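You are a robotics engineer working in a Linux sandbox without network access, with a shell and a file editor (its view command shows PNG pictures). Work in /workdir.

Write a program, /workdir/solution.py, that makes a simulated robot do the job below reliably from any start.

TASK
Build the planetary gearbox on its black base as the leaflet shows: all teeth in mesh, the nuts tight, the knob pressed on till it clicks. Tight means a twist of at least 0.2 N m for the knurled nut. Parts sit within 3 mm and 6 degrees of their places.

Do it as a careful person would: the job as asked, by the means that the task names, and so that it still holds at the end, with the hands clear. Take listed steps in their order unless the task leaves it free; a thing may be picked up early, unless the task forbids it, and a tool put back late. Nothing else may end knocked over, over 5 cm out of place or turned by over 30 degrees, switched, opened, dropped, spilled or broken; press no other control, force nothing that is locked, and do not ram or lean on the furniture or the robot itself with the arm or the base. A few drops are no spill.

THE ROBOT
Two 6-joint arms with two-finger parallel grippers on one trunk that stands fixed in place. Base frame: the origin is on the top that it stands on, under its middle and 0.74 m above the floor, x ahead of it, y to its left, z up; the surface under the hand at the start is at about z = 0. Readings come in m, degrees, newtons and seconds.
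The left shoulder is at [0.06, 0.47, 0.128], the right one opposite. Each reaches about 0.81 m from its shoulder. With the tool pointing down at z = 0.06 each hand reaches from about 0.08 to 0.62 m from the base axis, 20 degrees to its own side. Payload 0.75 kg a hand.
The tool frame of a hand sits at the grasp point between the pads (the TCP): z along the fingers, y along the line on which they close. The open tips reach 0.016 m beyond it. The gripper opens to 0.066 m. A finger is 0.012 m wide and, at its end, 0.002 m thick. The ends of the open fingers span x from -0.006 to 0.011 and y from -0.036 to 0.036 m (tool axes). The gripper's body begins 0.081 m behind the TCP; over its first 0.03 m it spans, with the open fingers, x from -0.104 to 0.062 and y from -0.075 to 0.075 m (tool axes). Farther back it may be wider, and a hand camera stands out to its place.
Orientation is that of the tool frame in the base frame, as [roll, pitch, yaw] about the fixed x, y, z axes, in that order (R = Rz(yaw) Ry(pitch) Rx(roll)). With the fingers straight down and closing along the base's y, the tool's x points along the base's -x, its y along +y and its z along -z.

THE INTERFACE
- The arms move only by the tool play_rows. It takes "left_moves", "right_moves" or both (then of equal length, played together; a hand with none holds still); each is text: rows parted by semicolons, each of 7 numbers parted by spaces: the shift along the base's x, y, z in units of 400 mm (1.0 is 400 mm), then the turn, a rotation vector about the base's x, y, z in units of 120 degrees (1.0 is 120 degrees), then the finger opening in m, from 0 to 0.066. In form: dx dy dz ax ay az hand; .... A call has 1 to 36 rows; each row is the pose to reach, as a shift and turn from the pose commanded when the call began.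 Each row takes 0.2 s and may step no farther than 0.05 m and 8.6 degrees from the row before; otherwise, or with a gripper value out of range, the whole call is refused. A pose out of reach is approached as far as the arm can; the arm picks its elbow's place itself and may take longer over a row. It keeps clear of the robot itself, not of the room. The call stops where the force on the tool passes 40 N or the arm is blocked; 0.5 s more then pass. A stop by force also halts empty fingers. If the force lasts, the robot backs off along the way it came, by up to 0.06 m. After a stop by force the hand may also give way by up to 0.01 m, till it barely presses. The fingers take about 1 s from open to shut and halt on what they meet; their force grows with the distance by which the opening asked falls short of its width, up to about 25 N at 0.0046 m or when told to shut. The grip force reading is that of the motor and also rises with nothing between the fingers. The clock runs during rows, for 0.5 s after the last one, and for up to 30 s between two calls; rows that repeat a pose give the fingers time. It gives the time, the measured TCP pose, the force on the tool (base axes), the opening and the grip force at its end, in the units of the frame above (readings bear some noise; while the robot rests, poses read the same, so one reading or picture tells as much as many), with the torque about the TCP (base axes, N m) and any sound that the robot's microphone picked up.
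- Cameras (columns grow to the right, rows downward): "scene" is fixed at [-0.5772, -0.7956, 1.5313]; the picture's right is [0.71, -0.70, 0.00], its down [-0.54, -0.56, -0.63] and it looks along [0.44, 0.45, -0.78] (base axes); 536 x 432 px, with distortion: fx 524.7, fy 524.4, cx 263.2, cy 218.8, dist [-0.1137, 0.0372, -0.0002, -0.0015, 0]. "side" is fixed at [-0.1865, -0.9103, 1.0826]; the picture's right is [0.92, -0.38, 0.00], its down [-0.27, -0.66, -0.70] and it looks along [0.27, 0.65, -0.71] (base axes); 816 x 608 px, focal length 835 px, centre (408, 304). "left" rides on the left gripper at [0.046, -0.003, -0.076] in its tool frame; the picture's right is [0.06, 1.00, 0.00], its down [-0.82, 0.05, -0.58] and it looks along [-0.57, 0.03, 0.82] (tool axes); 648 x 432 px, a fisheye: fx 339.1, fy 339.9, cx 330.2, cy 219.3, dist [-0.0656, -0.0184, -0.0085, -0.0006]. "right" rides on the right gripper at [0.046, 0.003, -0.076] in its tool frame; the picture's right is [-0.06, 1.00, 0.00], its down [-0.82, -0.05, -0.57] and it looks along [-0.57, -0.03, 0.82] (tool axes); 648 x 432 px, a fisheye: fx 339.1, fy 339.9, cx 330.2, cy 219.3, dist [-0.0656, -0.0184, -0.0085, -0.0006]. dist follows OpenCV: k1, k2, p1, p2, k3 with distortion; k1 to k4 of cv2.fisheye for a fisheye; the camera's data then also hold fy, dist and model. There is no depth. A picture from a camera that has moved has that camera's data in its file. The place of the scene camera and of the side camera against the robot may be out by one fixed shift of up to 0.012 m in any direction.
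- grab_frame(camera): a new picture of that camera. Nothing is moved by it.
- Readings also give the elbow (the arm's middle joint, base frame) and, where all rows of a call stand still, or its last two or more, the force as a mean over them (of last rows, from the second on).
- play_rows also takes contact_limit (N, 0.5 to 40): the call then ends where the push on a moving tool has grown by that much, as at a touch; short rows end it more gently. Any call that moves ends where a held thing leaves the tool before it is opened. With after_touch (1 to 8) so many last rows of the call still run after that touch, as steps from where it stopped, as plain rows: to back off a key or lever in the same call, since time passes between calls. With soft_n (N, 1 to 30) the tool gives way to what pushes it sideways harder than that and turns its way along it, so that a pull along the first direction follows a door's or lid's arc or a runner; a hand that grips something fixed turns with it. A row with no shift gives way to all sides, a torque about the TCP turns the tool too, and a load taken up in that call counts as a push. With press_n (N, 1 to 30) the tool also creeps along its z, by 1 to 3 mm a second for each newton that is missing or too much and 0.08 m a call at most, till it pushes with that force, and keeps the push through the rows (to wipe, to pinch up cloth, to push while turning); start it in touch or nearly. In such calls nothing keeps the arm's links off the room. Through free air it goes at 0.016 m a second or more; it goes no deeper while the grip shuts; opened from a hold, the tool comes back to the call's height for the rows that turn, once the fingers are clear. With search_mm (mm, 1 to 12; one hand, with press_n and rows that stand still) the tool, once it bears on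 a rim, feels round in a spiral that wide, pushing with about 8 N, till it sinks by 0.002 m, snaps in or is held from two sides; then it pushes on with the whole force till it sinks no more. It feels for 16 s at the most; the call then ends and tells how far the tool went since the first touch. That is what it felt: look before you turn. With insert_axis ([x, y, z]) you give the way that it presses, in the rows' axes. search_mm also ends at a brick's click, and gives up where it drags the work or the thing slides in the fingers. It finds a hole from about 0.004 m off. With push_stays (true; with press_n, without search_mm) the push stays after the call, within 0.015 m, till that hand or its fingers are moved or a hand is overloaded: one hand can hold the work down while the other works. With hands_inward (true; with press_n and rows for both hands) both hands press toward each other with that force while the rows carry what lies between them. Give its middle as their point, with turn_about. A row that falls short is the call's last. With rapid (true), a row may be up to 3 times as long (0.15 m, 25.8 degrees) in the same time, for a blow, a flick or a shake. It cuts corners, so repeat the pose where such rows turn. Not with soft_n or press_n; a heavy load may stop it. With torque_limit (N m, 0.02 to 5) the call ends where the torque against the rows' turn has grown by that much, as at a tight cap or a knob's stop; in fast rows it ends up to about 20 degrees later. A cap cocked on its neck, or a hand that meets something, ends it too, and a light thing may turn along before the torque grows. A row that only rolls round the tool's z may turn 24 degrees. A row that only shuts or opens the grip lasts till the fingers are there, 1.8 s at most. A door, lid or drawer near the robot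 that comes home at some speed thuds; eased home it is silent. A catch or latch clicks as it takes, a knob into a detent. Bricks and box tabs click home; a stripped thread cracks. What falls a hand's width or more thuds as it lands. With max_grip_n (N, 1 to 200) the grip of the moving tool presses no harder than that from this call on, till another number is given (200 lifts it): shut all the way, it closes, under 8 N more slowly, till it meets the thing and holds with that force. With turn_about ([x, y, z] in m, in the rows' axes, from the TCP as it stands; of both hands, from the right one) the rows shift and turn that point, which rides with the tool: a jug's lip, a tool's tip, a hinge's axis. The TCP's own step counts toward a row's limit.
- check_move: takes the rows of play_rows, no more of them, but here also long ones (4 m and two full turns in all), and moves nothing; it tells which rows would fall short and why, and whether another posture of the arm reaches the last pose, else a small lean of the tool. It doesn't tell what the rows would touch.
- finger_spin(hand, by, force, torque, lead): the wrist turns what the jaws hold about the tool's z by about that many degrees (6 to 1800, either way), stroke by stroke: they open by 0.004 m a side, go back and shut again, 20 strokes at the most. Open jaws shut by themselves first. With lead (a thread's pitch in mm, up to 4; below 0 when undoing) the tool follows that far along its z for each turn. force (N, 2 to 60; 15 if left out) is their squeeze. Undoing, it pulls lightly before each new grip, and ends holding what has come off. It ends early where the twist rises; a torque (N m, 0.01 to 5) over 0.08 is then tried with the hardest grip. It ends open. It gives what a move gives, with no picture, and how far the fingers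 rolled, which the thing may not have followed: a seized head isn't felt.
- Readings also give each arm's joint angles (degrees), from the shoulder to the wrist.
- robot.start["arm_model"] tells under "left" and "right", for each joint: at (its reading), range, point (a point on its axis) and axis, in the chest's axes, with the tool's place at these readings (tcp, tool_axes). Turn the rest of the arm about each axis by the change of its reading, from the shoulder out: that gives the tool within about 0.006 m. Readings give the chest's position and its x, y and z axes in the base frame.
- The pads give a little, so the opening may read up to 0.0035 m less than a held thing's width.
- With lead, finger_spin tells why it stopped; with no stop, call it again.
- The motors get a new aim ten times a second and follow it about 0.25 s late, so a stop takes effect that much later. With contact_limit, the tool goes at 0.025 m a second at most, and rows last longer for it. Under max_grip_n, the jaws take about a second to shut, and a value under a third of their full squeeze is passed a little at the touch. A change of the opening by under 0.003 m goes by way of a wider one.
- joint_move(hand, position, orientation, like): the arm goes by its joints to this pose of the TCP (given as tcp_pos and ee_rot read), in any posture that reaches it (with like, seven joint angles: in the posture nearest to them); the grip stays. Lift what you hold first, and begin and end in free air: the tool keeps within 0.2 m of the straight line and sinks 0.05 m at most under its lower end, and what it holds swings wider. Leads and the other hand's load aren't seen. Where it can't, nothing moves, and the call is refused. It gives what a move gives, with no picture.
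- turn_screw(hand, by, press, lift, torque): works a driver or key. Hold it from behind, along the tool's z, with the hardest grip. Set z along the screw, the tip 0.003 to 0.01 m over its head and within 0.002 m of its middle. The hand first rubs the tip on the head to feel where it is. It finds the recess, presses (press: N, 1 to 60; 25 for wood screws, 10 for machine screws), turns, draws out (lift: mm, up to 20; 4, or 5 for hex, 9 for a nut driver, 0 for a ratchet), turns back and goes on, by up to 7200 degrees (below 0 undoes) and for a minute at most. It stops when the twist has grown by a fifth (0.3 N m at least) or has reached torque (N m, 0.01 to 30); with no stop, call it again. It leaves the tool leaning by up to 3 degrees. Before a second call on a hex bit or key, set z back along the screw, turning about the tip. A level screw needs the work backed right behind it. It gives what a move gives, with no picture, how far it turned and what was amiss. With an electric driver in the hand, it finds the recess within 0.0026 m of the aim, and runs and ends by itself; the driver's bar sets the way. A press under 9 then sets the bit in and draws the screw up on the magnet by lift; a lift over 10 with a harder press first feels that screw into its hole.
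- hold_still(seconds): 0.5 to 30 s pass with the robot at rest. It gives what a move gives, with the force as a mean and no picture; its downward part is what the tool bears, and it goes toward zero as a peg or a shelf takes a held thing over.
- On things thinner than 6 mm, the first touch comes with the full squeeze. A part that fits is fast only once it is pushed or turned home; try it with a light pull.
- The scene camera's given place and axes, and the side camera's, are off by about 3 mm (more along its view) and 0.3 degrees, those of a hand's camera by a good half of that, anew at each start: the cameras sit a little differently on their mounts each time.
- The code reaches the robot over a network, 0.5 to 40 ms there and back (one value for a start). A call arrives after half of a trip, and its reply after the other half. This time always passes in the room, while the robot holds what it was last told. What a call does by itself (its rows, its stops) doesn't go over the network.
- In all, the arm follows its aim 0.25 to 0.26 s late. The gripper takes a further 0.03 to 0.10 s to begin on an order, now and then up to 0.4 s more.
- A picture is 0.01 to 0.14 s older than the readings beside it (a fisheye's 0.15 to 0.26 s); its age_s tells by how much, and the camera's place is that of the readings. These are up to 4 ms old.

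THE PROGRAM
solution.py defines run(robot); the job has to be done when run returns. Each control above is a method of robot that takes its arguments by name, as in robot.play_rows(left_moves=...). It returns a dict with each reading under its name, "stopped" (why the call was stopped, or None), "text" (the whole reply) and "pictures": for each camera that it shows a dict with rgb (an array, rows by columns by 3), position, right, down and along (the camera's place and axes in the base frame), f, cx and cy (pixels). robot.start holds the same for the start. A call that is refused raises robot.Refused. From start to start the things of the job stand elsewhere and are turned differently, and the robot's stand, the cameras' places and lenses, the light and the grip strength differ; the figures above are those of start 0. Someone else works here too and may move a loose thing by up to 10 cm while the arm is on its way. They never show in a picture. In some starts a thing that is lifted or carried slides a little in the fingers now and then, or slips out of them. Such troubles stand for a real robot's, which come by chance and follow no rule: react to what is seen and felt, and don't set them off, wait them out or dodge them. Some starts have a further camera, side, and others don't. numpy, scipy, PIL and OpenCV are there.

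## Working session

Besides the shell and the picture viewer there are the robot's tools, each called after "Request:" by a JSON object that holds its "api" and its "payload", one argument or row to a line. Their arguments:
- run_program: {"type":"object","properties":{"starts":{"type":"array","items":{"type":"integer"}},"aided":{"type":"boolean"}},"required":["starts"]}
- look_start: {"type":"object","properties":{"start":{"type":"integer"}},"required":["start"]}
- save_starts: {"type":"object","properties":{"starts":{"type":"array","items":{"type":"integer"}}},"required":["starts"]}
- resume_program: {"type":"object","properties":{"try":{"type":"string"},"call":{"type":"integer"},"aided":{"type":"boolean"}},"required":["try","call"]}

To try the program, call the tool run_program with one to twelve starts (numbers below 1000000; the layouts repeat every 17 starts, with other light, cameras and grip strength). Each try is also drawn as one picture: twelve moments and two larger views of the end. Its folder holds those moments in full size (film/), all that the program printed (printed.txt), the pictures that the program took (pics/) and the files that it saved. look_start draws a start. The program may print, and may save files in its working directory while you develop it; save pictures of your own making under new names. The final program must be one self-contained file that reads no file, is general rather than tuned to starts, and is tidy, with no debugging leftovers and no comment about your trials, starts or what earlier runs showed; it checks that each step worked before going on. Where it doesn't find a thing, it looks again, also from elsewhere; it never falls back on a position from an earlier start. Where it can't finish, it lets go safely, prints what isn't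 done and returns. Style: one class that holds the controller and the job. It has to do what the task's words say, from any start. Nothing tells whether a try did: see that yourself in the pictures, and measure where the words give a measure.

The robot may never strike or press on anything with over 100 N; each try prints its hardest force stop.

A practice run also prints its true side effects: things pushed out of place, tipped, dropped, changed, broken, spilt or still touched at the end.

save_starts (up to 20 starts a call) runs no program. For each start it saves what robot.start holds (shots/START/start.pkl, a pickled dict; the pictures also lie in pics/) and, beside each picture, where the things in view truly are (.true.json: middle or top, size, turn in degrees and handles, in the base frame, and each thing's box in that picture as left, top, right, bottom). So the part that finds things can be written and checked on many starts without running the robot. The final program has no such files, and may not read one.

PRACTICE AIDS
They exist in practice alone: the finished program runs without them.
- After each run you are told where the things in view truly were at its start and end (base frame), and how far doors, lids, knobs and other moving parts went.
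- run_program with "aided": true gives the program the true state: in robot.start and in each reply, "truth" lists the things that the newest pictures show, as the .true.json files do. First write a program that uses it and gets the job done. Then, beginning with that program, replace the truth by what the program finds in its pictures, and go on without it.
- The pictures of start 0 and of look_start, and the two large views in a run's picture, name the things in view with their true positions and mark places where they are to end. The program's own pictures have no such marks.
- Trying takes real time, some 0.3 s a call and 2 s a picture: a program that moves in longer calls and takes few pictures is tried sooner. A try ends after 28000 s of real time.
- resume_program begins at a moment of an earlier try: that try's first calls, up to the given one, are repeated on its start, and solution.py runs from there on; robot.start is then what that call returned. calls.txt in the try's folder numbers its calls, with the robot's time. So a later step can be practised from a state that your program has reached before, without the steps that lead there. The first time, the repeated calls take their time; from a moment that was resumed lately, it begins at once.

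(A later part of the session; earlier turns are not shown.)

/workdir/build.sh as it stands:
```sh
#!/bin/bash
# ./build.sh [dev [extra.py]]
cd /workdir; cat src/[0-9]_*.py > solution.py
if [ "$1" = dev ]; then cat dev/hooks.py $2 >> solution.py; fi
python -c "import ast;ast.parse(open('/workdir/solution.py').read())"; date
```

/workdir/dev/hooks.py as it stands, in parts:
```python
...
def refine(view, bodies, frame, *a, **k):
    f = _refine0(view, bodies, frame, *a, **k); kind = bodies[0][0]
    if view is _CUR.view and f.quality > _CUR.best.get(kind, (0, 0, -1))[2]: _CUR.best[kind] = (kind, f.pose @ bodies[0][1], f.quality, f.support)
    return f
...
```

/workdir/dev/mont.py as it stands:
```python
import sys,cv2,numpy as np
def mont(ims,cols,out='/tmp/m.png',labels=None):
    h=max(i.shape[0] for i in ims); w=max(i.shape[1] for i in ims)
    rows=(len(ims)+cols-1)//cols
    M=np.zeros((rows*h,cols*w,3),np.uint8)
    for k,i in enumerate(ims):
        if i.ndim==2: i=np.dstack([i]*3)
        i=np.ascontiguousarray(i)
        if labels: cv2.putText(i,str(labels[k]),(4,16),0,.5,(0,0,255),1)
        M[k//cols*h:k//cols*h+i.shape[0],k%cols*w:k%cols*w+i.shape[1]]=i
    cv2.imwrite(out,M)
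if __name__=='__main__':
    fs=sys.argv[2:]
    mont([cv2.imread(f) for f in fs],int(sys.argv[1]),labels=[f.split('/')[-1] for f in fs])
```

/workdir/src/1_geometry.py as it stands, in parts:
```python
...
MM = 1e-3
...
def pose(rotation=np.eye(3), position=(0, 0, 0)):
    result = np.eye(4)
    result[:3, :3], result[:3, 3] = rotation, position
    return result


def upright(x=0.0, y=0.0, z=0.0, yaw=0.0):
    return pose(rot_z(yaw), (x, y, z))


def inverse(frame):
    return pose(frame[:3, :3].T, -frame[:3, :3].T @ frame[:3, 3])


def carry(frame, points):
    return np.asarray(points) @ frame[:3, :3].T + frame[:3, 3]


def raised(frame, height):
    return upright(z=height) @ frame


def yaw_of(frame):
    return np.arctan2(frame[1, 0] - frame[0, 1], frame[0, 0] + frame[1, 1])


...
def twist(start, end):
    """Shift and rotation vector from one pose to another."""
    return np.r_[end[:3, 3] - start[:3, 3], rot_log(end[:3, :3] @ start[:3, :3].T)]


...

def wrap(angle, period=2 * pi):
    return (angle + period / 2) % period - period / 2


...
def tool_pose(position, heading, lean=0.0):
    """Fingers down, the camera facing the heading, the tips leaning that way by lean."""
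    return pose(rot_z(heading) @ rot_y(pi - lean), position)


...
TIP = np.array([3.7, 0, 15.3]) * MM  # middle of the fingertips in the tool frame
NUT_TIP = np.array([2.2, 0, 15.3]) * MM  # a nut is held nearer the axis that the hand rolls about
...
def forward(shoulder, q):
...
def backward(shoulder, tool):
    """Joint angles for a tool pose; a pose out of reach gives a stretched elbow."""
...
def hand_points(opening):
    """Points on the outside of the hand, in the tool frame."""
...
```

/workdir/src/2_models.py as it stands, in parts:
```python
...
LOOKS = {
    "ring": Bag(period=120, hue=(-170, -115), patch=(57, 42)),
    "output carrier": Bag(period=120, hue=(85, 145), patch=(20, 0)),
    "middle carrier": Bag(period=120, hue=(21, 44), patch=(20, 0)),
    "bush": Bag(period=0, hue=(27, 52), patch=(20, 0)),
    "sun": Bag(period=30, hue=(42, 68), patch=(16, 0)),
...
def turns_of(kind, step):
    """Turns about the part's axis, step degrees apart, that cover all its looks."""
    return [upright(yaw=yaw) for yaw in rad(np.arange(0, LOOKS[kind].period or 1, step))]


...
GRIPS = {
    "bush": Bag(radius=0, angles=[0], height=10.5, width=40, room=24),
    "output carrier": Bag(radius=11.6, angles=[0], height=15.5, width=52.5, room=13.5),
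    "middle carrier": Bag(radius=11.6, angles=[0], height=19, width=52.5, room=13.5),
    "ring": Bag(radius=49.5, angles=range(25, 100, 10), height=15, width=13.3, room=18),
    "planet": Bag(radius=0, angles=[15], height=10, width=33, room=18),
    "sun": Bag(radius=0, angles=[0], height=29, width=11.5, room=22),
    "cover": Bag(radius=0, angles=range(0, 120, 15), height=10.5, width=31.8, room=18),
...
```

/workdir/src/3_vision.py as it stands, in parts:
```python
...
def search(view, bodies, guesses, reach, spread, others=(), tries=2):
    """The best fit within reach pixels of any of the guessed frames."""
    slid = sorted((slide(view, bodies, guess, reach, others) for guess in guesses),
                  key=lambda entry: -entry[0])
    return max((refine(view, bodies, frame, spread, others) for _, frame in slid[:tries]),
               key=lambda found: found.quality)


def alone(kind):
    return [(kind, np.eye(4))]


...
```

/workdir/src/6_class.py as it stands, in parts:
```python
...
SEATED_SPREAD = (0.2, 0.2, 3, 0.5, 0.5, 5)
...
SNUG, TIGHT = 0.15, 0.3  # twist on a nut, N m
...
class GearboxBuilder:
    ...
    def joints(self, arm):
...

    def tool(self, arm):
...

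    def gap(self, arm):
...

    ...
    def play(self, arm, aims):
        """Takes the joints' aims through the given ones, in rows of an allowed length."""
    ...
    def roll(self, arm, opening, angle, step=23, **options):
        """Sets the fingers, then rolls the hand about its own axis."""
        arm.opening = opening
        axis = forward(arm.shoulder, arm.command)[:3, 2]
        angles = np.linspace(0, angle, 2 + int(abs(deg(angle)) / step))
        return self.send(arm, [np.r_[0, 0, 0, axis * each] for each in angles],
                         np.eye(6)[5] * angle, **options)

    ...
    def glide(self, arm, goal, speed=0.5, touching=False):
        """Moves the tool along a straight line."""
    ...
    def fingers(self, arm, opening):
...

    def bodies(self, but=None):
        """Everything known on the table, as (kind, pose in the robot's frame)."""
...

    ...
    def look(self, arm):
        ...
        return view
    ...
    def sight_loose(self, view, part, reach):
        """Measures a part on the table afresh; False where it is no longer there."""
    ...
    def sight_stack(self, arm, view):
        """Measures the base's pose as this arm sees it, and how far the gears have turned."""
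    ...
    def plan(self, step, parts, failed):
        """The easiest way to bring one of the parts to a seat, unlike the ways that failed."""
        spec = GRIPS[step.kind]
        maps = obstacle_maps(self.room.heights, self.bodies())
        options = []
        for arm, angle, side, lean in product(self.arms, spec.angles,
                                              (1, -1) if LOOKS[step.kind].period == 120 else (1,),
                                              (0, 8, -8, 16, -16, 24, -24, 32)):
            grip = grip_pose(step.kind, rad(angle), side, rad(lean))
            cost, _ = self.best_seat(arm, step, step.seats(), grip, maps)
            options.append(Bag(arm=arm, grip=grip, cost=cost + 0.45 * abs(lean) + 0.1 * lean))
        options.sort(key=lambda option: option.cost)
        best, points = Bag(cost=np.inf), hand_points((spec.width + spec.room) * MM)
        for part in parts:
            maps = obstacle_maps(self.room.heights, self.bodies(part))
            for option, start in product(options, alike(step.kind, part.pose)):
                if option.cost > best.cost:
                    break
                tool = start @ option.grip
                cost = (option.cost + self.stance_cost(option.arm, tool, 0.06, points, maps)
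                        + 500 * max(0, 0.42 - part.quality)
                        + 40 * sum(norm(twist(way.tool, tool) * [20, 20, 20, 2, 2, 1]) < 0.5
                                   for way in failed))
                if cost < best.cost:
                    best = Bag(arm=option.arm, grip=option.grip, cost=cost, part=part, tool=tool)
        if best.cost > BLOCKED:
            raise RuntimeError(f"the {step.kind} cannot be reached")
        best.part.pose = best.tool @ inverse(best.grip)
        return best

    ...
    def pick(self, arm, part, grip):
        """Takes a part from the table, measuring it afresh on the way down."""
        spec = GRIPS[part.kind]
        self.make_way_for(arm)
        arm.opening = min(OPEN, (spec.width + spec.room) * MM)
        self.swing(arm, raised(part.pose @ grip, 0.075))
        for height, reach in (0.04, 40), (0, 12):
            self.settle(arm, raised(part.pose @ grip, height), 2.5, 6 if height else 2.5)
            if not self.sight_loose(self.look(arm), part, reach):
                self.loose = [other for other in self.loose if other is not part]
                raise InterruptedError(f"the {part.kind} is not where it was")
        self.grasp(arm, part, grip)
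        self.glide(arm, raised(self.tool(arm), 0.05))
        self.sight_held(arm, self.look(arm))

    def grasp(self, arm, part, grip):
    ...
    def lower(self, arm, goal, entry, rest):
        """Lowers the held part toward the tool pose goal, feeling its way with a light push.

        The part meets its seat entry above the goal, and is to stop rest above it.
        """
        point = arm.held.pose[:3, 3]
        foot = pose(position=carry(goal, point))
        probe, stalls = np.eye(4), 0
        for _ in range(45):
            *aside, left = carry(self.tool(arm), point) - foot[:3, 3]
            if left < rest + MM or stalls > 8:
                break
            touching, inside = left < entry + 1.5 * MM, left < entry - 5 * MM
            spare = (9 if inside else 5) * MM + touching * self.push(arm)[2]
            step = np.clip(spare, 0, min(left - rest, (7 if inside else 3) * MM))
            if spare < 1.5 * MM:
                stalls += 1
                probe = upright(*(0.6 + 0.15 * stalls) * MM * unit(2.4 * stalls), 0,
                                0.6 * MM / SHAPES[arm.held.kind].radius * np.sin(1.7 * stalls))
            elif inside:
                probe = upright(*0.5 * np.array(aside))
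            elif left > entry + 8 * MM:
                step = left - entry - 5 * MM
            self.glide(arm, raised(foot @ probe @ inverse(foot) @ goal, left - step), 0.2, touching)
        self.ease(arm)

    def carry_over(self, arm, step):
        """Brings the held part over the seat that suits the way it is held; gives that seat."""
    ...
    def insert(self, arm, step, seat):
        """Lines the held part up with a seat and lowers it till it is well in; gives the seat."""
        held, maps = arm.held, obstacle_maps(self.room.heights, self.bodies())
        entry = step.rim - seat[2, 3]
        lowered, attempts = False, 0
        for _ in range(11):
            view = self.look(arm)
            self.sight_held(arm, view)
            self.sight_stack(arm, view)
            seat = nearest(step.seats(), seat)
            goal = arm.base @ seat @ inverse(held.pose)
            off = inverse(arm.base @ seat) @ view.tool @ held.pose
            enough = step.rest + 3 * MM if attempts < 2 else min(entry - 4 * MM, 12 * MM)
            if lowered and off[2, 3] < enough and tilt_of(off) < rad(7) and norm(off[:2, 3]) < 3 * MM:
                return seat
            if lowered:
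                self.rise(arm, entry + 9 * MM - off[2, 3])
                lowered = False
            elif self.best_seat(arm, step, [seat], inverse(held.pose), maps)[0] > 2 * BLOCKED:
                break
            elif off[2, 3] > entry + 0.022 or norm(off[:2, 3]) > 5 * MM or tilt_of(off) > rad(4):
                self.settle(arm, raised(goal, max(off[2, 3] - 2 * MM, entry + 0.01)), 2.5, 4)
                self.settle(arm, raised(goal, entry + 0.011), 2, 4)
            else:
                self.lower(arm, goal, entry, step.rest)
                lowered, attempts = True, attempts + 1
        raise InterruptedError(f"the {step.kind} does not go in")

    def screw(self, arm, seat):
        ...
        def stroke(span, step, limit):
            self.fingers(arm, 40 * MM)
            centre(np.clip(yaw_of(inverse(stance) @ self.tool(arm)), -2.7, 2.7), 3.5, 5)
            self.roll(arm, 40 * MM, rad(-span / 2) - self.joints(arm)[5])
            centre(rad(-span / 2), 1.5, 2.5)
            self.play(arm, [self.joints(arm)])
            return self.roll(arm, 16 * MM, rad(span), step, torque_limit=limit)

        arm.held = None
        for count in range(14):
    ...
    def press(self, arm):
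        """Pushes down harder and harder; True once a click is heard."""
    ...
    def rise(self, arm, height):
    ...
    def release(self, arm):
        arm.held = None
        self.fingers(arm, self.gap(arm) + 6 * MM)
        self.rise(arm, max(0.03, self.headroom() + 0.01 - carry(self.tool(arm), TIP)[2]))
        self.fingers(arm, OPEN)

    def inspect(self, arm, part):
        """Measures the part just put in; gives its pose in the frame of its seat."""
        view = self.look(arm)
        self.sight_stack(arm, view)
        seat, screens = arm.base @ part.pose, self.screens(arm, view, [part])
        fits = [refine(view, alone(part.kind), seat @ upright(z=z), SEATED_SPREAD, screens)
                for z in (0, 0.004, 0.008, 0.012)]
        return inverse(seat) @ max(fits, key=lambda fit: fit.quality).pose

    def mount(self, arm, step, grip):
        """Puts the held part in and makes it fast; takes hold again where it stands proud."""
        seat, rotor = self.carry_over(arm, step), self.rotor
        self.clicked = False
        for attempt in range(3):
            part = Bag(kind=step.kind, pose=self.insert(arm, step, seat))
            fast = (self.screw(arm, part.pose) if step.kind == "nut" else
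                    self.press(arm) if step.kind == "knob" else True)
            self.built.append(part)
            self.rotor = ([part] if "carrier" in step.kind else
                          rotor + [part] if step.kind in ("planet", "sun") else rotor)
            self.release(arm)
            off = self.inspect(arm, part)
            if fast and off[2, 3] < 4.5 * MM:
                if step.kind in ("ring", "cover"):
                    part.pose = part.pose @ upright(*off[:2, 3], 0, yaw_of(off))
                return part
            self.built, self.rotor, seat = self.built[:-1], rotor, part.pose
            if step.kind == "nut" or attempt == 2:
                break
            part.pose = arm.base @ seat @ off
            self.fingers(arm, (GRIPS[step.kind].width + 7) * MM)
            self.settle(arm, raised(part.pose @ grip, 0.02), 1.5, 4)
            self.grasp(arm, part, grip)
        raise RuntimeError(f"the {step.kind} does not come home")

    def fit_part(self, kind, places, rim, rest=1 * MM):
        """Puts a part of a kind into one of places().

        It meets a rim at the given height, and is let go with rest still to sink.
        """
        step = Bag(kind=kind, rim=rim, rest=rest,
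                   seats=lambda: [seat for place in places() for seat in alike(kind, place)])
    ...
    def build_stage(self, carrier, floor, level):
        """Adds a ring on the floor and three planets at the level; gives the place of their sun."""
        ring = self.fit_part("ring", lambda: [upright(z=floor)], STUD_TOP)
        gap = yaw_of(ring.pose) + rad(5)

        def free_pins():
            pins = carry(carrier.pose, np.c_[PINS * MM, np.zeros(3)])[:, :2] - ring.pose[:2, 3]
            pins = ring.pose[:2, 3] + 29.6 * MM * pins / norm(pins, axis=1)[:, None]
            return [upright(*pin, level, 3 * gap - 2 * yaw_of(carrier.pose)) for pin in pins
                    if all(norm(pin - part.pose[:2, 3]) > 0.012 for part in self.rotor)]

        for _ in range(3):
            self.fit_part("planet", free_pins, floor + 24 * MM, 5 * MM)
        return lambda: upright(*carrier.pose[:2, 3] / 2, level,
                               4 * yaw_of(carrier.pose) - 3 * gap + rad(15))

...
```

```bash
cd /workdir && sed -n 296,308p src/6_class.py; cat dev/brief.sh; cat dev/x_nut.py; ls runs | tail -12; cat runs/018*/printed.txt | head -30; cat dev/lib.py
```

```text
        if not parts:
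            raise RuntimeError(f"no {kind} is to be found")
        return parts

    def sight_loose(self, view, part, reach):
        """Measures a part on the table afresh; False where it is no longer there."""
        others = [body for body in self.bodies(part) if norm(body[1] - part.pose, axis=0)[3] < 0.17]
        found = search(view, alone(part.kind), [part.pose @ upright(yaw=yaw) for yaw in
                       rad([0, -6, 6] if LOOKS[part.kind].period else [0])], reach, LOOSE_SPREAD,
                       others)
        if found.quality > 0.3:
            part.pose = upright(*found.pose[:3, 3], yaw_of(found.pose))
        return found.quality > 0.3
#!/bin/bash
# one line per part
for f in "$@"; do echo "== $f"; awk '
function out(){ if(k!="") printf "%s t%s c%s lean%s picks%d lowers%d stops%d %s %s\n",k,t,c,lean,p,l,st,ins,x }
/^ fit_part/{out(); k=$4; t=substr($2,3); c=substr($3,3); p=0;l=0;st=0;ins="";x="";lean=""}
/=plan/{for(i=1;i<=NF;i++) if($i=="lean") lean=lean" "substr($2,1,1)$(i+1)}
/^ *pick t/{p++} /^ *lower t/{l++} /force on the tool passed/{st++} /!!INT/{$1="";x=x" <"$0">"} /out of reach/{x=x" OOR"} /thud/{x=x" THUD"} /^ *put_back t/{x=x" DOWN"} /^ *tamp t/{x=x" TAMP"}
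/=screw|=press/{x=x" "$1$2}
/=inspect/{$1="";ins=$0}
/Error/{x=x" "$0}
END{out()}' $f/dev.txt; done
def _main(d):
    d.get_bearings()
    d.fit_part("nut", lambda: [upright(*stud, 84 * MM) for stud in STUDS[:1] * MM], STUD_TOP, 9 * MM)
015_start5
015_start6
016_start5
017_start1
017_start10
017_start13
017_start2
017_start3
017_start4
017_start6
017_start7
018_start10
126.5999999999996 [-0.1 -1.5 -0.6 0.1 0.1 -0.2]
z [127.0 129.1 128.4 131.3 130.1 130.2] cmd-q [-0.0 -1.4 -0.2 0.1 -0.0 0.2] aim-q [0.1 0.1 0.4 0.1 -0.1 0.5] [2.5, 5.7, 2.0] 167.1
jm [0.0 0.5 -0.1 -0.0 0.1 0.2] cmd-q [-0.0 -0.5 0.1 0.0 -0.1 -0.2] [0.1, 1.6, 2.4] 167.8
z [122.5 121.0 120.8 120.6 120.3 120.1] cmd-q [-0.0 -0.8 -0.5 -0.1 0.1 0.8] aim-q [-0.0 -0.8 -0.5 -0.1 0.1 0.8] [-0.9, -1.5, 0.8] 186.1
123.19999999999995
z [122.5 122.7 123.1 123.2 123.4 124.5] cmd-q [-0.1 -1.5 -0.3 0.1 -0.2 0.6] aim-q [0.1 0.3 -0.3 -0.1 -0.1 0.8] [0.9, 3.2, 0.6] 211.5
126.10000000000026
z [126.7 125.7 126.2 126.8 127.3 126.9] cmd-q [0.0 -1.6 -0.5 -0.0 0.1 0.6] aim-q [-0.0 0.2 -0.2 -0.0 0.2 0.2] [-1.4, -3.1, -2.8] 233.6
124.1000000000001
z [125.0 124.7 125.0 125.8 126.0 125.8] cmd-q [-0.1 -1.3 -0.2 0.2 -0.2 0.5] aim-q [-0.0 -0.0 0.4 0.1 -0.5 0.8] [-6.7, -13.6, -5.3] 256.3
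built 0 real 153 cpu 1
import glob,pickle,json,time,sys
sys.path.insert(0,'/workdir/dev')
for f in sorted(glob.glob('/workdir/src/[0-9]_*.py')): exec(compile(open(f).read(),f,'exec'))
from mont import mont
np.set_printoptions(suppress=True,linewidth=200,precision=2)
cv2.setNumThreads(1)
MOUNT={'left':pose(rot_exp([-.4901,-.461,1.4599]),[.0464,-.0028,-.076]),'right':pose(rot_exp([-.469,-.4971,1.5744]),[.0464,.0028,-.076])}
def oldshots(path):
    L=pickle.load(open(glob.glob(f'/workdir/runs/{path}/log.pkl')[0],'rb')); out=[]
    for n,kw,r,c in L:
        if n=='grab_frame' and 'reading' in r and kw['camera'] in MOUNT:
            h=kw['camera']; p=r['pictures'][h]; out.append(Bag(hand=h,picture=p,tool=camera_pose(p)@inverse(MOUNT[h]),opening=r['reading'][h+'_opening'],tag=r.get('tag')))
    return out
NAMES={'bronze bush':'bush','planet gear':'planet','ring gear':'ring','sun gear':'sun','gearbox cover':'cover','knurled nut':'nut'}
def true_pose(t):
    k=NAMES.get(t['name'],t['name']); yaw=rad(t['yaw']); off={'output carrier':(7.3,0),'middle carrier':(7.3,0),'cover':(0,16.2),'ring':(0,9.1)}.get(k,(0,0))
    T=upright(*t['centre'][:2],t['foot_top_z'][0],yaw)@upright(-off[0]*MM,-off[1]*MM,0,rad(-30) if k in('ring','cover') else 0)
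    return k,T
def truth(n):
    out={}
    for f in glob.glob(f'/workdir/shots/{n%17}/pics/*.true.json'):
        for t in json.load(open(f))['things']: out[(t['name'],*t['centre'])]=true_pose(t)
    return list(out.values())
def overlay(view,items,size=None,zoom=1,others=(),flip=True):
    """items: [(kind, world pose)]"""
    uv=[draw_edges(view,edges_in_view(view,alone(k),T,[o for j,o in enumerate(items) if j!=i]+list(others)),T)[0] for i,(k,T) in enumerate(items)]
    if size and len(uv[0]):
        c=(uv[0].max(0)+uv[0].min(0))/2; zoom=size/(np.ptp(uv[0],axis=0).max()*1.15+16); o=c-size/2/zoom; dim=(size,size)
    else: o=np.zeros(2); dim=(int(648*zoom),int(432*zoom))
    im=cv2.warpAffine(np.clip(view.image[:,:,::-1],0,255).astype('u1'),np.c_[np.eye(2)*zoom,-o*zoom],dim,flags=cv2.INTER_CUBIC)
    for i,u in enumerate(uv):
        for p in (u-o)*zoom: cv2.circle(im,tuple(np.round(p*16).astype(int)),10 if zoom<1.5 else 16,[(255,0,255),(0,255,0),(0,255,255),(255,255,0)][min(i,1+i%3)],-1,cv2.LINE_AA,4)
    return np.ascontiguousarray(im[::-1,::-1]) if flip else im
```

```bash
cd /workdir && grep -n -A60 "screw t=" runs/015_start0/dev.txt | cut -c1-200 | head -120
```

```text
445:  screw t=707 c=570 right
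446-   =roll[1] 151 True [168.1 -110.4 112.4] ax[1.5 4.2] q5 149.2 gap 23.2 T[-0.22, -0.04, 0.07] F[-1.1, -2.4, 5.2] []
447-   =roll[1] -299 True [168.6 -109.1 112.6] ax[1.6 4.6] q5 -148.3 gap 38.4 T[-0.3, 0.15, -0.04] F[0.0, -0.1, 1.5] []
448-   =roll[1] 300 True [167.8 -108.5 106.8] ax[0.3 0.4] q5 149.0 gap 23.1 T[-0.37, 0.14, 0.02] F[3.5, 5.6, 2.4] []
449-   =roll[1] -299 True [166.6 -108.8 107.0] ax[0.3 0.2] q5 -148.3 gap 38.3 T[0.1, -0.01, 0.01] F[1.5, 1.2, -0.6] []
450-   =roll[1] 300 True [168.4 -109.8 107.2] ax[0.1 -0.1] q5 148.0 gap 24.9 T[0.12, -0.1, 0.05] F[2.0, -0.4, -0.6] []
451-   =roll[1] -298 True [166.0 -108.6 107.7] ax[-0.1 0.0] q5 -148.5 gap 37.4 T[0.27, 0.04, -0.02] F[0.1, -3.3, -3.0] []
452-   =roll[1] 300 True [168.6 -110.8 105.7] ax[0.6 0.1] q5 148.6 gap 23.1 T[0.16, -0.22, 0.06] F[1.3, 0.3, 0.2] []
453-   =roll[1] -299 True [167.4 -110.7 105.5] ax[0.3 0.0] q5 -148.4 gap 37.8 T[-0.06, 0.08, -0.03] F[1.4, 4.4, 0.6] []
454-   =roll[1] 300 True [167.9 -108.8 105.4] ax[0.7 0.5] q5 148.7 gap 23.3 T[-0.23, 0.15, 0.0] F[3.4, 7.8, 0.3] []
455-   =roll[1] -299 True [166.8 -110.5 105.4] ax[0.3 0.1] q5 -148.9 gap 38.4 T[0.17, -0.04, 0.0] F[-1.7, 0.8, -2.1] []
456-   =roll[1] 300 True [168.4 -110.0 105.2] ax[0.6 0.3] q5 150.0 gap 24.6 T[0.3, -0.02, 0.02] F[1.4, 0.5, 0.0] []
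457-   =roll[1] -300 True [166.7 -110.3 105.1] ax[0.3 0.2] q5 -148.9 gap 37.6 T[0.04, 0.01, 0.01] F[0.3, -0.1, -0.3] []
458-   =roll[1] 300 True [167.9 -108.5 104.6] ax[0.6 0.7] q5 150.0 gap 23.1 T[-0.27, 0.11, 0.02] F[4.0, 8.9, 0.6] []
459-   =roll[1] -300 True [166.9 -110.2 104.3] ax[0.3 0.3] q5 -148.8 gap 38.2 T[-0.31, 0.1, 0.02] F[1.9, 5.8, 2.0] []
460-   !! play_rows 775.7 stopped in row 15 (right hand): the torque grew by the amount asked; the commanded pose is now the measured one ['stopped in row 15 (right hand): the torque grew by the amoun
461-   =roll[1] 300 False [167.0 -108.2 106.2] ax[0.6 0.5] q5 124.4 gap 23.4 T[0.18, -0.01, -0.08] F[-0.5, -1.2, -0.1] []
462-   =roll[1] -154 True [168.2 -109.9 108.5] ax[-0.1 -0.8] q5 -29.6 gap 38.7 T[0.33, -0.03, -0.04] F[-2.6, -10.7, -3.3] []
463-   !! play_rows 785.7 stopped in row 6 (right hand): the torque grew by the amount asked; the commanded pose is now the measured one ['stopped in row 6 (right hand): the torque grew by the amount 
464-   =roll[1] 60 False [168.4 -105.4 107.3] ax[0.4 0.7] q5 -11.6 gap 23.7 T[-0.02, -0.02, -0.23] F[-0.8, 0.0, 0.3] []
465-  =screw[37] True
466-  inspect t=788 c=609 right nut
467-   =sight_stack #98 q0.54/2039 [0.5 -0.1 0.7]r[0.1 -0.1 0.2]
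468-  =inspect[3] #98 q0.54/191 [0.3 0.2 -0.7]r[-0.6 0.3 -0.4]
469- fit_part t=791 c=612 nut
470-  =plan left cost 3 from [231.0 79.6] lean 0 q [-66  23  99   0  57   9] -> [-76  26  76   0  76  -1]
471-  pick t=791 c=612 left nut
472-   =sight_loose #99 q0.61/237 [4.4 1.7 0.3]r[-0.0 -0.0 0.8] z0.3
473-   =sight_loose #100 q0.57/292 [0.2 0.3 0.8]r[0.0 0.0 1.7] z1.1
474-   =settle[3] True (1,1.2) [0.1 -0.1 -0.6]r[-0.2 0.2 0.2]
475-   =fingers[1] 16.0 -> 24.7 22.5N
476-   =sight_held #101 q0.42/153 [-0.3 0.1 0.0]r[-0.0 1.1 -0.1] gap 24.7
477-  =pick[16] True
478-  insert t=812 c=628 left
479-   =sight_held #102 q0.45/171 [-0.0 -0.0 -0.0]r[0.1 -0.2 -0.2] gap 24.7
480-   =sight_stack #102 q0.56/1421 [-0.5 -0.3 0.0]r[0.4 -0.4 0.3] part [-30.6 58.1 127.3] tilt 0.9
481-   =sight_held #103 q0.43/159 [0.0 0.0 0.1]r[-0.0 0.5 0.0] gap 24.7
482-   =sight_stack #103 q0.54/1390 [0.3 0.2 0.4]r[0.1 -0.1 -0.0] part [-31.7 56.1 110.2] tilt 0.6
483-   lower t=818 c=634 left
484-    . [-1.0 0.2 18.8] p [0.1 -0.3 2.2] F [3.8 -15.7 1.2]
485-    . [0.1 -0.1 15.6] p [0.5 0.3 0.2] F [3.5 -14.9 2.3]
486-    . [0.4 0.2 12.4] p [-0.0 0.1 0.4] F [3.3 -15.1 0.7]
487-    . [0.5 -0.3 11.2] p [-0.6 0.3 -1.4] F [1.5 -2.7 5.4]
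488-    . [0.9 0.1 6.7] p [-0.2 -0.1 -0.0] F [-1.2 7.3 1.1]
489-   =sight_held #104 q0.51/190 [0.1 -0.0 -0.0]r[0.1 -0.2 -0.2] gap 24.7
490-   =sight_stack #104 q0.56/1429 [0.4 0.2 0.3]r[0.2 -0.1 0.0] part [-31.7 56.6 90.3] tilt 0.4
491-  =insert[13] True
492:  screw t=825 c=641 left
493-   =roll[1] 151 True [174.7 5.4 110.7] ax[0.5 0.1] q5 149.0 gap 24.8 T[0.24, 0.15, 0.05] F[-1.3, 6.8, 4.8] []
494-   =roll[1] -299 True [175.4 2.5 109.6] ax[0.6 -0.7] q5 -148.4 gap 38.5 T[-0.08, -0.09, -0.03] F[-1.0, 1.3, 0.9] []
495-   =roll[1] 300 True [173.5 6.8 100.8] ax[0.0 0.3] q5 148.3 gap 23.3 T[-0.56, 0.11, 0.04] F[0.7, -4.4, 0.3] []
496-   =roll[1] -298 True [174.5 8.3 101.1] ax[0.1 0.6] q5 -148.6 gap 38.6 T[-0.04, 0.03, -0.03] F[1.7, -7.7, -0.1] []
497-   =roll[1] 300 True [175.1 5.2 105.8] ax[-0.1 -0.2] q5 149.4 gap 23.2 T[-0.36, 0.1, 0.05] F[-1.0, 1.4, 0.1] []
498-   =roll[1] -299 True [176.9 5.5 106.0] ax[0.2 -0.2] q5 -148.2 gap 38.0 T[0.33, 0.05, -0.02] F[2.6, -7.1, 1.7] []
499-   =roll[1] 300 True [176.4 4.1 105.4] ax[0.1 -0.6] q5 147.9 gap 23.2 T[0.39, 0.07, 0.01] F[1.2, -6.2, 0.1] []
500-   =roll[1] -298 True [177.1 6.1 105.0] ax[0.1 -0.1] q5 -148.2 gap 38.2 T[0.02, 0.04, 0.05] F[1.8, -5.4, 0.7] []
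501-   =roll[1] 300 True [175.0 5.3 104.8] ax[-0.2 -0.4] q5 148.5 gap 24.9 T[-0.38, -0.06, 0.02] F[-1.8, -0.2, -0.6] []
502-   =roll[1] -299 True [177.2 6.9 104.7] ax[-0.0 -0.1] q5 -148.7 gap 37.8 T[0.13, 0.05, -0.02] F[0.6, -4.3, 0.1] []
503-   =roll[1] 300 True [174.4 5.7 104.0] ax[-0.3 -0.2] q5 149.7 gap 23.4 T[-0.34, 0.11, 0.05] F[-0.8, -5.7, 2.9] []
504-   =roll[1] -300 True [177.5 7.1 104.3] ax[-0.2 -0.0] q5 -148.3 gap 38.6 T[0.28, 0.11, 0.0] F[1.2, -6.9, 1.8] []
505-   =roll[1] 300 True [175.5 4.9 103.2] ax[0.0 -0.4] q5 148.0 gap 23.1 T[-0.38, 0.09, 0.09] F[-0.6, -2.7, 0.1] []
506-   =roll[1] -298 True [177.2 7.6 103.6] ax[0.2 0.3] q5 -148.3 gap 37.9 T[-0.11, -0.05, 0.01] F[0.3, -1.4, -1.5] []
507-   !! play_rows 899.7 stopped in row 15 (left hand): the torque grew by the amount asked; the commanded pose is now the measured one ['stopped in row 15 (left hand): the torque grew by the amount 
508-   =roll[1] 300 False [192.6 3.1 106.3] ax[2.0 -1.5] q5 127.0 gap 17.0 T[-0.23, -0.14, 0.02] F[-2.6, 2.8, -4.0] []
509-   !! play_rows 902.3 stopped in row 8 (left hand): the force on the tool passed its limit at 59 N (the readings are from after the stop); the commanded pose is now the measured one ['stopped in r
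510-   =roll[1] -157 False [196.2 21.7 108.2] ax[2.4 3.7] q5 16.6 gap 39.7 T[0.28, 0.11, 0.0] F[-0.1, -1.1, 0.9] []
511-   !! play_rows 905.3 stopped in row 12 (left hand): the force on the tool passed its limit at 45 N (the readings are from after the stop); the commanded pose is now the measured one ['stopped in 
512-   !! play_rows 908.0 stopped in row 11 (left hand): the force on the tool passed its limit at 53 N (the readings are from after the stop); the commanded pose is now the measured one ['stopped in 
513-   !! play_rows 909.8 stopped in row 7 (left hand): the force on the tool passed its limit at 53 N (the readings are from after the stop); the commanded pose is now the measured one ['stopped in r
514-   !! play_rows 911.5 stopped in row 7 (left hand): the force on the tool passed its limit at 56 N (the readings are from after the stop); the commanded pose is now the measured one ['stopped in r
515-   !! play_rows 913.0 stopped in row 5 (left hand): the force on the tool passed its limit at 47 N (the readings are from after the stop); the commanded pose is now the measured one ['stopped in r
516-   !! play_rows 914.7 stopped in row 6 (left hand): the force on the tool passed its limit at 52 N (the readings are from after the stop); the commanded pose is now the measured one ['stopped in r
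517-   !! play_rows 916.3 stopped in row 6 (left hand): the force on the tool passed its limit at 51 N (the readings are from after the stop); the commanded pose is now the measured one ['stopped in r
518-   !! play_rows 917.7 stopped in row 5 (left hand): the force on the tool passed its limit at 52 N (the readings are from after the stop); the commanded pose is now the measured one ['stopped in r
519-   =settle[8] False (1.5,2.5) [7.9 33.3 3.0]r[6.9 0.5 -3.8]
520-   =roll[1] 60 True [182.8 33.6 110.9] ax[-1.5 6.7] q5 35.2 gap 15.9 T[0.23, 0.06, 0.02] F[-2.1, 5.4, 0.2] []
521-   =roll[1] -185 True [153.4 28.3 114.3] ax[-1.6 8.3] q5 -149.5 gap 35.0 T[-0.1, 0.32, -0.15] F[-18.3, 13.1, 2.2] []
522-   !! play_rows 926.5 stopped in row 6 (left hand): the force on the tool passed its limit at 51 N (the readings are from after the stop); the commanded pose is now the measured one ['stopped in r
523-   !! play_rows 928.0 stopped in row 6 (left hand): the force on the tool passed its limit at 50 N (the readings are from after the stop); the commanded pose is now the measured one ['stopped in r
524-   !! play_rows 929.5 stopped in row 5 (left hand): the force on the tool passed its limit at 48 N (the readings are from after the stop); the commanded pose is now the measured one ['stopped in r
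525-   !! play_rows 931.1 stopped in row 6 (left hand): the force on the tool passed its limit at 49 N (the readings are from after the stop); the commanded pose is now the measured one ['stopped in r
526-   !! play_rows 932.6 stopped in row 5 (left hand): the force on the tool passed its limit at 48 N (the readings are from after the stop); the commanded pose is now the measured one ['stopped in r
527-   !! play_rows 934.1 stopped in row 5 (left hand): the force on the tool passed its limit at 49 N (the readings are from after the stop); the commanded pose is now the measured one ['stopped in r
528-   !! play_rows 935.5 stopped in row 5 (left hand): the force on the tool passed its limit at 48 N (the readings are from after the stop); the commanded pose is now the measured one ['stopped in r
529-   !! play_rows 937.0 stopped in row 5 (left hand): the force on the tool passed its limit at 49 N (the readings are from after the stop); the commanded pose is now the measured one ['stopped in r
530-   =settle[8] False (1.5,2.5) [-24.7 23.6 8.0]r[5.7 2.7 1.6]
531-   =roll[1] 300 True [153.1 27.6 108.3] ax[-1.7 7.2] q5 145.9 gap 16.1 T[0.17, 0.11, 0.02] F[1.6, -9.0, 0.7] []
532-   =roll[1] -296 True [144.1 24.3 109.6] ax[-3.9 5.9] q5 -147.7 gap 36.8 T[0.22, 0.18, -0.16] F[-1.5, -16.6, 1.8] []
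533-   !! play_rows 949.6 stopped in row 2 (left hand): the force on the tool passed its limit at 47 N (the readings are from after the stop); the commanded pose is now the measured one ['stopped in r
534-   =settle[8] False (1.5,2.5) [6.2 2.1 -2.1]r[0.4 -0.5 0.3]
535-   !! play_rows 963.7 stopped in row 13 (left hand): the torque grew by the amount asked; the commanded pose is now the measured one ['stopped in row 13 (left hand): the torque grew by the amount 
536-   =roll[1] 300 False [171.2 2.8 103.5] ax[0.2 2.1] q5 81.0 gap 23.6 T[0.23, 0.16, -0.39] F[-0.5, 6.7, 0.7] []
537-   =roll[1] -111 True [172.2 3.4 107.4] ax[1.2 3.7] q5 -31.7 gap 38.3 T[-0.28, -0.11, -0.02] F[-2.8, 12.6, -1.7] []
538-   !! play_rows 971.7 stopped in row 8 (left hand): the torque grew by the amount asked; the commanded pose is now the measured one ['stopped in row 8 (left hand): the torque grew by the amount as
539-   =roll[1] 60 False [177.0 1.1 104.9] ax[0.0 -0.7] q5 -4.1 gap 23.5 T[-0.35, -0.14, -0.12] F[-2.4, 6.9, -0.1] []
540-  =screw[70] True
541-  inspect t=975 c=713 left nut
542-   =sight_stack #105 q0.57/2221 [-0.7 -0.6 -0.3]r[-0.5 0.4 -0.2]
543-  =inspect[3] #105 q0.53/198 [-0.1 -0.1 0.2]r[0.0 -0.2 0.3]
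544- fit_part t=978 c=716 nut
545-  =plan right cost 7 from [158.7 -161.7] lean 8 q [ 71   3 130   0  38  -4] -> [63 18 89  0 64  4]
546-  pick t=978 c=716 right nut
547-   =sight_loose #106 q0.47/175 [-0.1 0.3 0.2]r[0.0 0.0 0.4] z0.1
548-   =sight_loose #107 q0.46/212 [-0.1 0.3 0.2]r[0.0 0.0 -0.6] z0.4
549-   =settle[7] True (1,1.2) [0.5 -0.4 -0.1]r[-0.0 0.0 0.5]
550-   =fingers[1] 16.0 -> 23.3 24.7N
551-   =sight_held #108 q0.60/200 [-0.8 0.0 -0.2]r[0.0 -1.3 -0.6] gap 23.3
552-  =pick[20] True
--
566:  screw t=1016 c=747 right
567-   =roll[1] 148 True [265.5 -54.9 110.4] ax[2.2 5.5] q5 148.9 gap 23.5 T[0.2, -0.3, 0.06] F[-3.3, -9.4, -1.0] []
568-   =roll[1] -299 True [264.2 -54.7 107.1] ax[1.3 6.2] q5 -149.5 gap 38.3 T[0.2, -0.21, -0.03] F[-6.0, -9.6, -3.0] []
569-   =roll[1] 300 True [266.0 -53.5 104.7] ax[1.4 -0.6] q5 150.0 gap 23.3 T[0.36, -0.26, 0.08] F[0.6, -4.0, -5.8] []
570-   =roll[1] -300 True [262.0 -54.1 106.7] ax[0.2 -0.2] q5 -149.4 gap 38.4 T[0.03, -0.07, 0.0] F[-1.3, -2.2, -1.6] []
571-   =roll[1] 300 True [266.0 -53.9 106.6] ax[1.3 -0.5] q5 149.7 gap 23.1 T[0.36, -0.28, 0.07] F[-0.6, -4.6, -7.1] []
572-   =roll[1] -300 True [261.3 -56.1 104.9] ax[-0.1 -0.5] q5 -149.2 gap 38.2 T[0.32, -0.14, 0.0] F[-3.2, -5.6, -3.7] []
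573-   =roll[1] 300 True [265.7 -52.8 107.8] ax[1.2 -0.5] q5 149.0 gap 23.4 T[0.26, -0.2, 0.05] F[-1.1, -3.7, -3.2] []
574-   =roll[1] -299 True [263.5 -54.8 106.0] ax[0.1 -0.2] q5 -149.2 gap 38.2 T[0.21, -0.25, -0.02] F[-2.9, -5.2, -4.5] []
575-   =roll[1] 300 True [265.9 -55.3 106.6] ax[1.1 -0.8] q5 150.1 gap 24.9 T[0.33, -0.22, 0.05] F[-3.1, -7.9, -4.4] []
576-   =roll[1] -300 True [263.3 -55.0 105.9] ax[0.1 -0.1] q5 -149.4 gap 37.8 T[0.26, -0.24, -0.02] F[-3.7, -6.0, -4.3] []
```

```bash
cd /workdir && python - <<'E'
import re,glob,collections
import numpy as np
Q=collections.defaultdict(list);G=collections.defaultdict(list);M=[]
for f in glob.glob('runs/01[57]_*/dev.txt'):
    k=None;first=False
    for l in open(f):
        if l.startswith(' fit_part'): k=l.split()[3]
        if 'pick t=' in l: first=True
        m=re.search(r'=inspect.* q([\d.]+)/(\d+) \[(\S+) (\S+) (\S+)\]r',l)
        if m: Q[k].append((float(m[1]),float(m[5])))
        m=re.search(r'=fingers.*-> ([\d.]+) ([\d.]+)N',l)
        if m: G[k].append((float(m[1]),float(m[2])))
        m=re.search(r'=sight_loose.* q([\d.]+)/(\d+) \[(\S+) (\S+) (\S+)\]r\[\S+ \S+ (\S+)\]',l)
        if m and first: M.append((np.hypot(float(m[3]),float(m[4])),abs(float(m[6])),float(m[1]))); first=False
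for k in Q: print(k,len(Q[k]),sorted(Q[k])[:5],'z',np.percentile([z for q,z in Q[k]],[0,10,90,100]),'gap',np.percentile([g for g,_ in G[k]],[0,10,90,100]).round(1),'N',np.percentile([g for _,g in G[k]],[0,100]))
M=np.array(M);print(np.percentile(M,[1,5,50,90,97,99,100],axis=0))
E
```

```text
bush 11 [(0.74, 0.5), (0.75, -0.1), (0.76, -0.3), (0.78, -0.3), (0.79, -0.1)] z [-0.3 -0.3  0.3  0.5] gap [38.6 38.7 39.2 39.4] N [23.  30.5]
output 11 [(0.58, 2.0), (0.63, 1.5), (0.67, 1.0), (0.68, 1.3), (0.69, 1.5)] z [0.5 0.7 1.5 2. ] gap [51.9 52.  52.6 52.9] N [22.5 31.3]
ring 22 [(0.44, 0.6), (0.5, 0.1), (0.51, 2.3), (0.52, 0.2), (0.52, 0.6)] z [0.1 0.1 0.6 2.3] gap [11.8 12.1 12.5 12.6] N [20.7 28.9]
planet 64 [(0.07, -4.4), (0.07, -2.7), (0.58, -1.0), (0.58, 2.3), (0.6, 1.7)] z [-4.4   0.23  2.77  4.4 ] gap [31.8 32.  32.4 32.5] N [22.8 31.9]
middle 11 [(0.49, -0.3), (0.55, 0.5), (0.56, -1.0), (0.56, -0.7), (0.56, -0.5)] z [-1.  -1.  -0.3  0.5] gap [51.9 51.9 53.7 53.8] N [23.  32.7]
sun 10 [(0.25, 4.3), (0.31, 9.9), (0.48, 2.0), (0.51, 2.4), (0.51, 2.7)] z [1.4  1.58 4.86 9.9 ] gap [10.1 10.5 10.7 10.9] N [21.6 30.3]
cover 9 [(0.46, 0.5), (0.61, 1.1), (0.63, -0.2), (0.64, 0.1), (0.65, 0.8)] z [-0.2  -0.2   1.02  1.1 ] gap [30.5 30.9 31.5 31.5] N [22.4 30.1]
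nut 13 [(0.43, 0.3), (0.45, -0.5), (0.47, 0.2), (0.48, -0.6), (0.48, 0.1)] z [-2.   -0.68  0.28  7.8 ] gap [23.  23.2 24.9 25.2] N [21.4 32.9]
knob 1 [(0.55, 0.4)] z [0.4 0.4 0.4 0.4] gap [39.5 39.5 39.5 39.5] N [24.6 24.6]
[[ 0.          0.          0.046     ]
 [ 0.          0.          0.245     ]
 [ 1.55563492  0.2         0.57      ]
 [ 3.35261092  1.6         0.66      ]
 [ 4.29063419  3.71        0.69      ]
 [ 7.2270969   6.65        0.709     ]
 [11.80677771  9.3         0.76      ]]
```

```bash
cd /workdir && cp -r src src_bak18 && python - <<'E'
import re
p='src/6_class.py'; s=open(p).read()
def rep(a,b):
    global s
    assert s.count(a)==1,(s.count(a),a)
    s=s.replace(a,b)
def method(name,new):
    global s
    m=re.search(r'    def %s\(self.*?(?=\n    def |\n    # ----|\n\ndef )'%name,s,re.S); assert m,name
    s=s[:m.start()]+new.strip('\n')+'\n'+s[m.end():]
method('sight_loose','''
    def sight_loose(self, view, part, reach):
        """Measures a part on the table afresh; False where it is no longer there."""
        others = [body for body in self.bodies(part) if norm(body[1] - part.pose, axis=0)[3] < 0.17]
        found = search(view, alone(part.kind), [part.pose @ turn for turn in turns_of(part.kind, 5)],
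                       reach, LOOSE_SPREAD, others, tries=3)
        if found.quality > 0.3:
            part.pose = upright(*found.pose[:3, 3], yaw_of(found.pose))
        return found.quality > 0.3
''')
rep('''            self.settle(arm, raised(part.pose @ grip, height), 2.5, 6 if height else 2.5)
            if not self.sight_loose(self.look(arm), part, reach):
                self.loose = [other for other in self.loose if other is not part]
                raise InterruptedError(f"the {part.kind} is not where it was")
''','''            planned = part.pose @ grip
            self.settle(arm, raised(planned, height), 2.5, 6 if height else 2.5)
            if not self.sight_loose(self.look(arm), part, reach):
                self.loose = [other for other in self.loose if other is not part]
                raise InterruptedError(f"the {part.kind} is not where it was")
            if not near(planned, part.pose @ grip, 0.015):
                raise InterruptedError(f"the {part.kind} has moved")
''')
rep('''                        + 40 * sum(norm(twist(way.tool, tool) * [20, 20, 20, 2, 2, 1]) < 0.5
                                   for way in failed))''','''                        + 40 * sum(near(way.tool, tool, 0.02) for way in failed))''')
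rep('''            self.glide(arm, raised(foot @ probe @ inverse(foot) @ goal, left - step), 0.2, touching)
''','''            if not self.glide(arm, raised(foot @ probe @ inverse(foot) @ goal, left - step), 0.2,
                              touching):
                break
''')
rep('''            enough = step.rest + 3 * MM if attempts < 2 else min(entry - 4 * MM, 12 * MM)
''','''            tips = carry(inverse(held.pose), hand_points(self.gap(arm)))[:, 2].min()
            rest = step.rest + np.clip(GRIPS[step.kind].height * MM - tips, 0, 3 * MM)
            enough = max(rest + 3 * MM, (attempts > 1) * min(entry - 4 * MM, 12 * MM))
''')
rep("self.lower(arm, goal, entry, step.rest)","self.lower(arm, goal, entry, rest)")
method('screw','''
    def screw(self, arm, nut):
        """Runs a nut down its stud, stroke by stroke; True once it has twice borne the full twist."""
        def stance(angle, height):
            tips = carry(arm.base @ nut.pose, (0, 0, height))
            heading = np.arctan2(*(tips - arm.shoulder)[1::-1])
            tools = [tool_pose(tips, heading, lean) @ upright(yaw=angle) @ pose(position=-NUT_TIP)
                     for lean in rad(np.arange(16))]
            return next((tool for tool in tools if backward(arm.shoulder, tool)[2] > rad(45)), tools[-1])

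        arm.held, stops = None, 0
        for _ in range(22):
            span = rad(80 if stops else 300)
            self.fingers(arm, 40 * MM)
            self.rise(arm, 0.025)
            self.roll(arm, 40 * MM, -span / 2 - self.joints(arm)[5])
            self.settle(arm, stance(-span / 2, 0.03), 2, 5)
            proud = np.clip(self.inspect(arm, nut)[2, 3], 0, 8 * MM)
            if not self.home_in(arm, stance(-span / 2, (6.5 if stops else 8) * MM + proud / 2), 1.5, 2):
                continue
            turned = self.roll(arm, 16 * MM, span, 3 if stops else 23 if proud > 2 * MM else 10,
                               torque_limit=TIGHT if stops else SNUG)
            resisted = not turned and "torque" in self.reading["text"] and self.gap(arm) > 21 * MM
            stops = stops + 1 if resisted and proud < 3 * MM else 0
            if stops == 3:
                return True
        return False
''')
rep('''        arm.opening = opening
        axis = forward(arm.shoulder, arm.command)[:3, 2]
''','''        self.play(arm, [self.joints(arm)])
        arm.opening = opening
        axis = forward(arm.shoulder, arm.command)[:3, 2]
''')
method('settle','''
    def home_in(self, arm, goal, across, height):
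        """Corrects until the fingertips are within so many mm of the goal's; False if far off."""
        halts = 0
        for attempt in range(9):
            miss = twist(self.tool(arm) @ pose(position=TIP), goal @ pose(position=TIP))
            if attempt == 8 or halts == 2 or (
                    norm(miss[:2]) < across * MM and abs(miss[2]) < height * MM
                    and norm(miss[3:]) < rad(0.4 + 0.4 * across)):
                break
            halts += not self.glide(arm, goal, 0.3)
        return norm(miss[:2]) < (across + 4) * MM and abs(miss[2]) < (height + 7) * MM

    def settle(self, arm, goal, across, height):
        if not self.home_in(arm, goal, across, height):
            raise InterruptedError(f"the {arm.name} hand does not get to its place")
''')
rep("            self.settle(arm, stance(-span / 2, 0.03), 2, 5)\n","            self.home_in(arm, stance(-span / 2, 0.03), 2, 5)\n")
method('inspect','''
    def inspect(self, arm, part):
        """Measures the part just put in; gives its pose in the frame of its seat."""
        for _ in range(3):
            view = self.look(arm)
            self.sight_stack(arm, view)
            seat, screens = arm.base @ part.pose, self.screens(arm, view, [part])
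            found = max((refine(view, alone(part.kind), seat @ upright(z=z), SEATED_SPREAD, screens)
                         for z in (0, 0.004, 0.008, 0.012)), key=lambda fit: fit.quality)
            if found.quality > 0.22:
                return inverse(seat) @ found.pose
            self.rise(arm, 0.015)
        raise InterruptedError(f"the {part.kind} is not in its seat")
''')
method('mount','''
    def mount(self, arm, step, grip):
        """Puts the held part in and makes it fast; takes hold again where it stands proud."""
        seat, built, rotor = self.carry_over(arm, step), self.built, self.rotor
        gear = step.kind in ("planet", "sun")
        self.clicked = False
        for attempt in range(3):
            part = Bag(kind=step.kind, pose=self.insert(arm, step, seat))
            fast = (self.screw(arm, part) if step.kind == "nut" else
                    self.press(arm) if step.kind == "knob" else True)
            self.built = built + [part]
            self.rotor = [part] if "carrier" in step.kind else rotor + [part] * gear
            home = False
            try:
                self.release(arm)
                off = self.inspect(arm, part)
                home = fast and off[2, 3] < (5.5 if gear else 3.5) * MM
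            finally:
                if not home:
                    self.built, self.rotor, seat = built, rotor, part.pose
            if home:
                if step.kind in ("ring", "cover"):
                    part.pose = part.pose @ upright(*off[:2, 3], 0, yaw_of(off))
                return part
            if step.kind == "nut" or attempt == 2:
                break
            part.pose = arm.base @ seat @ off
            self.fingers(arm, (GRIPS[step.kind].width + 7) * MM)
            self.settle(arm, raised(part.pose @ grip, 0.02), 1.5, 4)
            self.grasp(arm, part, grip)
        raise RuntimeError(f"the {step.kind} does not come home")
''')
rep("self.fingers(arm, self.gap(arm) + 6 * MM)","self.fingers(arm, self.gap(arm) + 5 * MM)")
rep('self.fit_part("planet", free_pins, floor + 24 * MM, 5 * MM)','self.fit_part("planet", free_pins, floor + 24 * MM, floor + 13.5 * MM - level)')
open(p,'w').write(s)
p='src/2_models.py'; s=open(p).read()
rep('''    return [upright(yaw=yaw) for yaw in rad(np.arange(0, LOOKS[kind].period or 1, step))]''','''    period = LOOKS[kind].period or 1
    return [upright(yaw=yaw) for yaw in rad(wrap(np.arange(0, period, step), period))]''')
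rep('height=29, width=11.5','height=21, width=11.5')
open(p,'w').write(s)
p='src/1_geometry.py'; s=open(p).read()
rep('''def wrap(''','''def near(a, b, distance):
    """Whether two poses are within a distance, a degree counting as about a millimetre."""
    return norm(twist(a, b) * [1, 1, 1, 0.06, 0.06, 0.05]) < distance


def wrap(''')
open(p,'w').write(s)
E
cat > dev/ed.py <<'E'
import re
class Ed:
    def __init__(s,p): s.p='/workdir/'+p; s.s=open(s.p).read()
    def rep(s,a,b):
        assert s.s.count(a)==1,(s.s.count(a),a); s.s=s.s.replace(a,b); s.save()
    def method(s,name,new):
        m=re.search(r'    def %s\(self.*?(?=\n    def |\n    # ----|\n\ndef )'%name,s.s,re.S); assert m,name
        s.s=s.s[:m.start()]+new.strip('\n')+'\n'+s.s[m.end():]; s.save()
    def func(s,name,new):
        m=re.search(r'^def %s\(.*?(?=\n\n\S|\n*\Z)'%name,s.s,re.S|re.M); assert m,name
        s.s=s.s[:m.start()]+new.strip('\n')+('\n' if s.s[m.end()-1]=='\n' else '')+s.s[m.end():]; s.save()
    def save(s): open(s.p,'w').write(s.s)
E
./build.sh dev dev/x_nut.py
```

```text
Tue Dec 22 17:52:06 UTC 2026
```

```bash
cd /workdir && ./build.sh dev
```

```text
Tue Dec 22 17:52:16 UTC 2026
```

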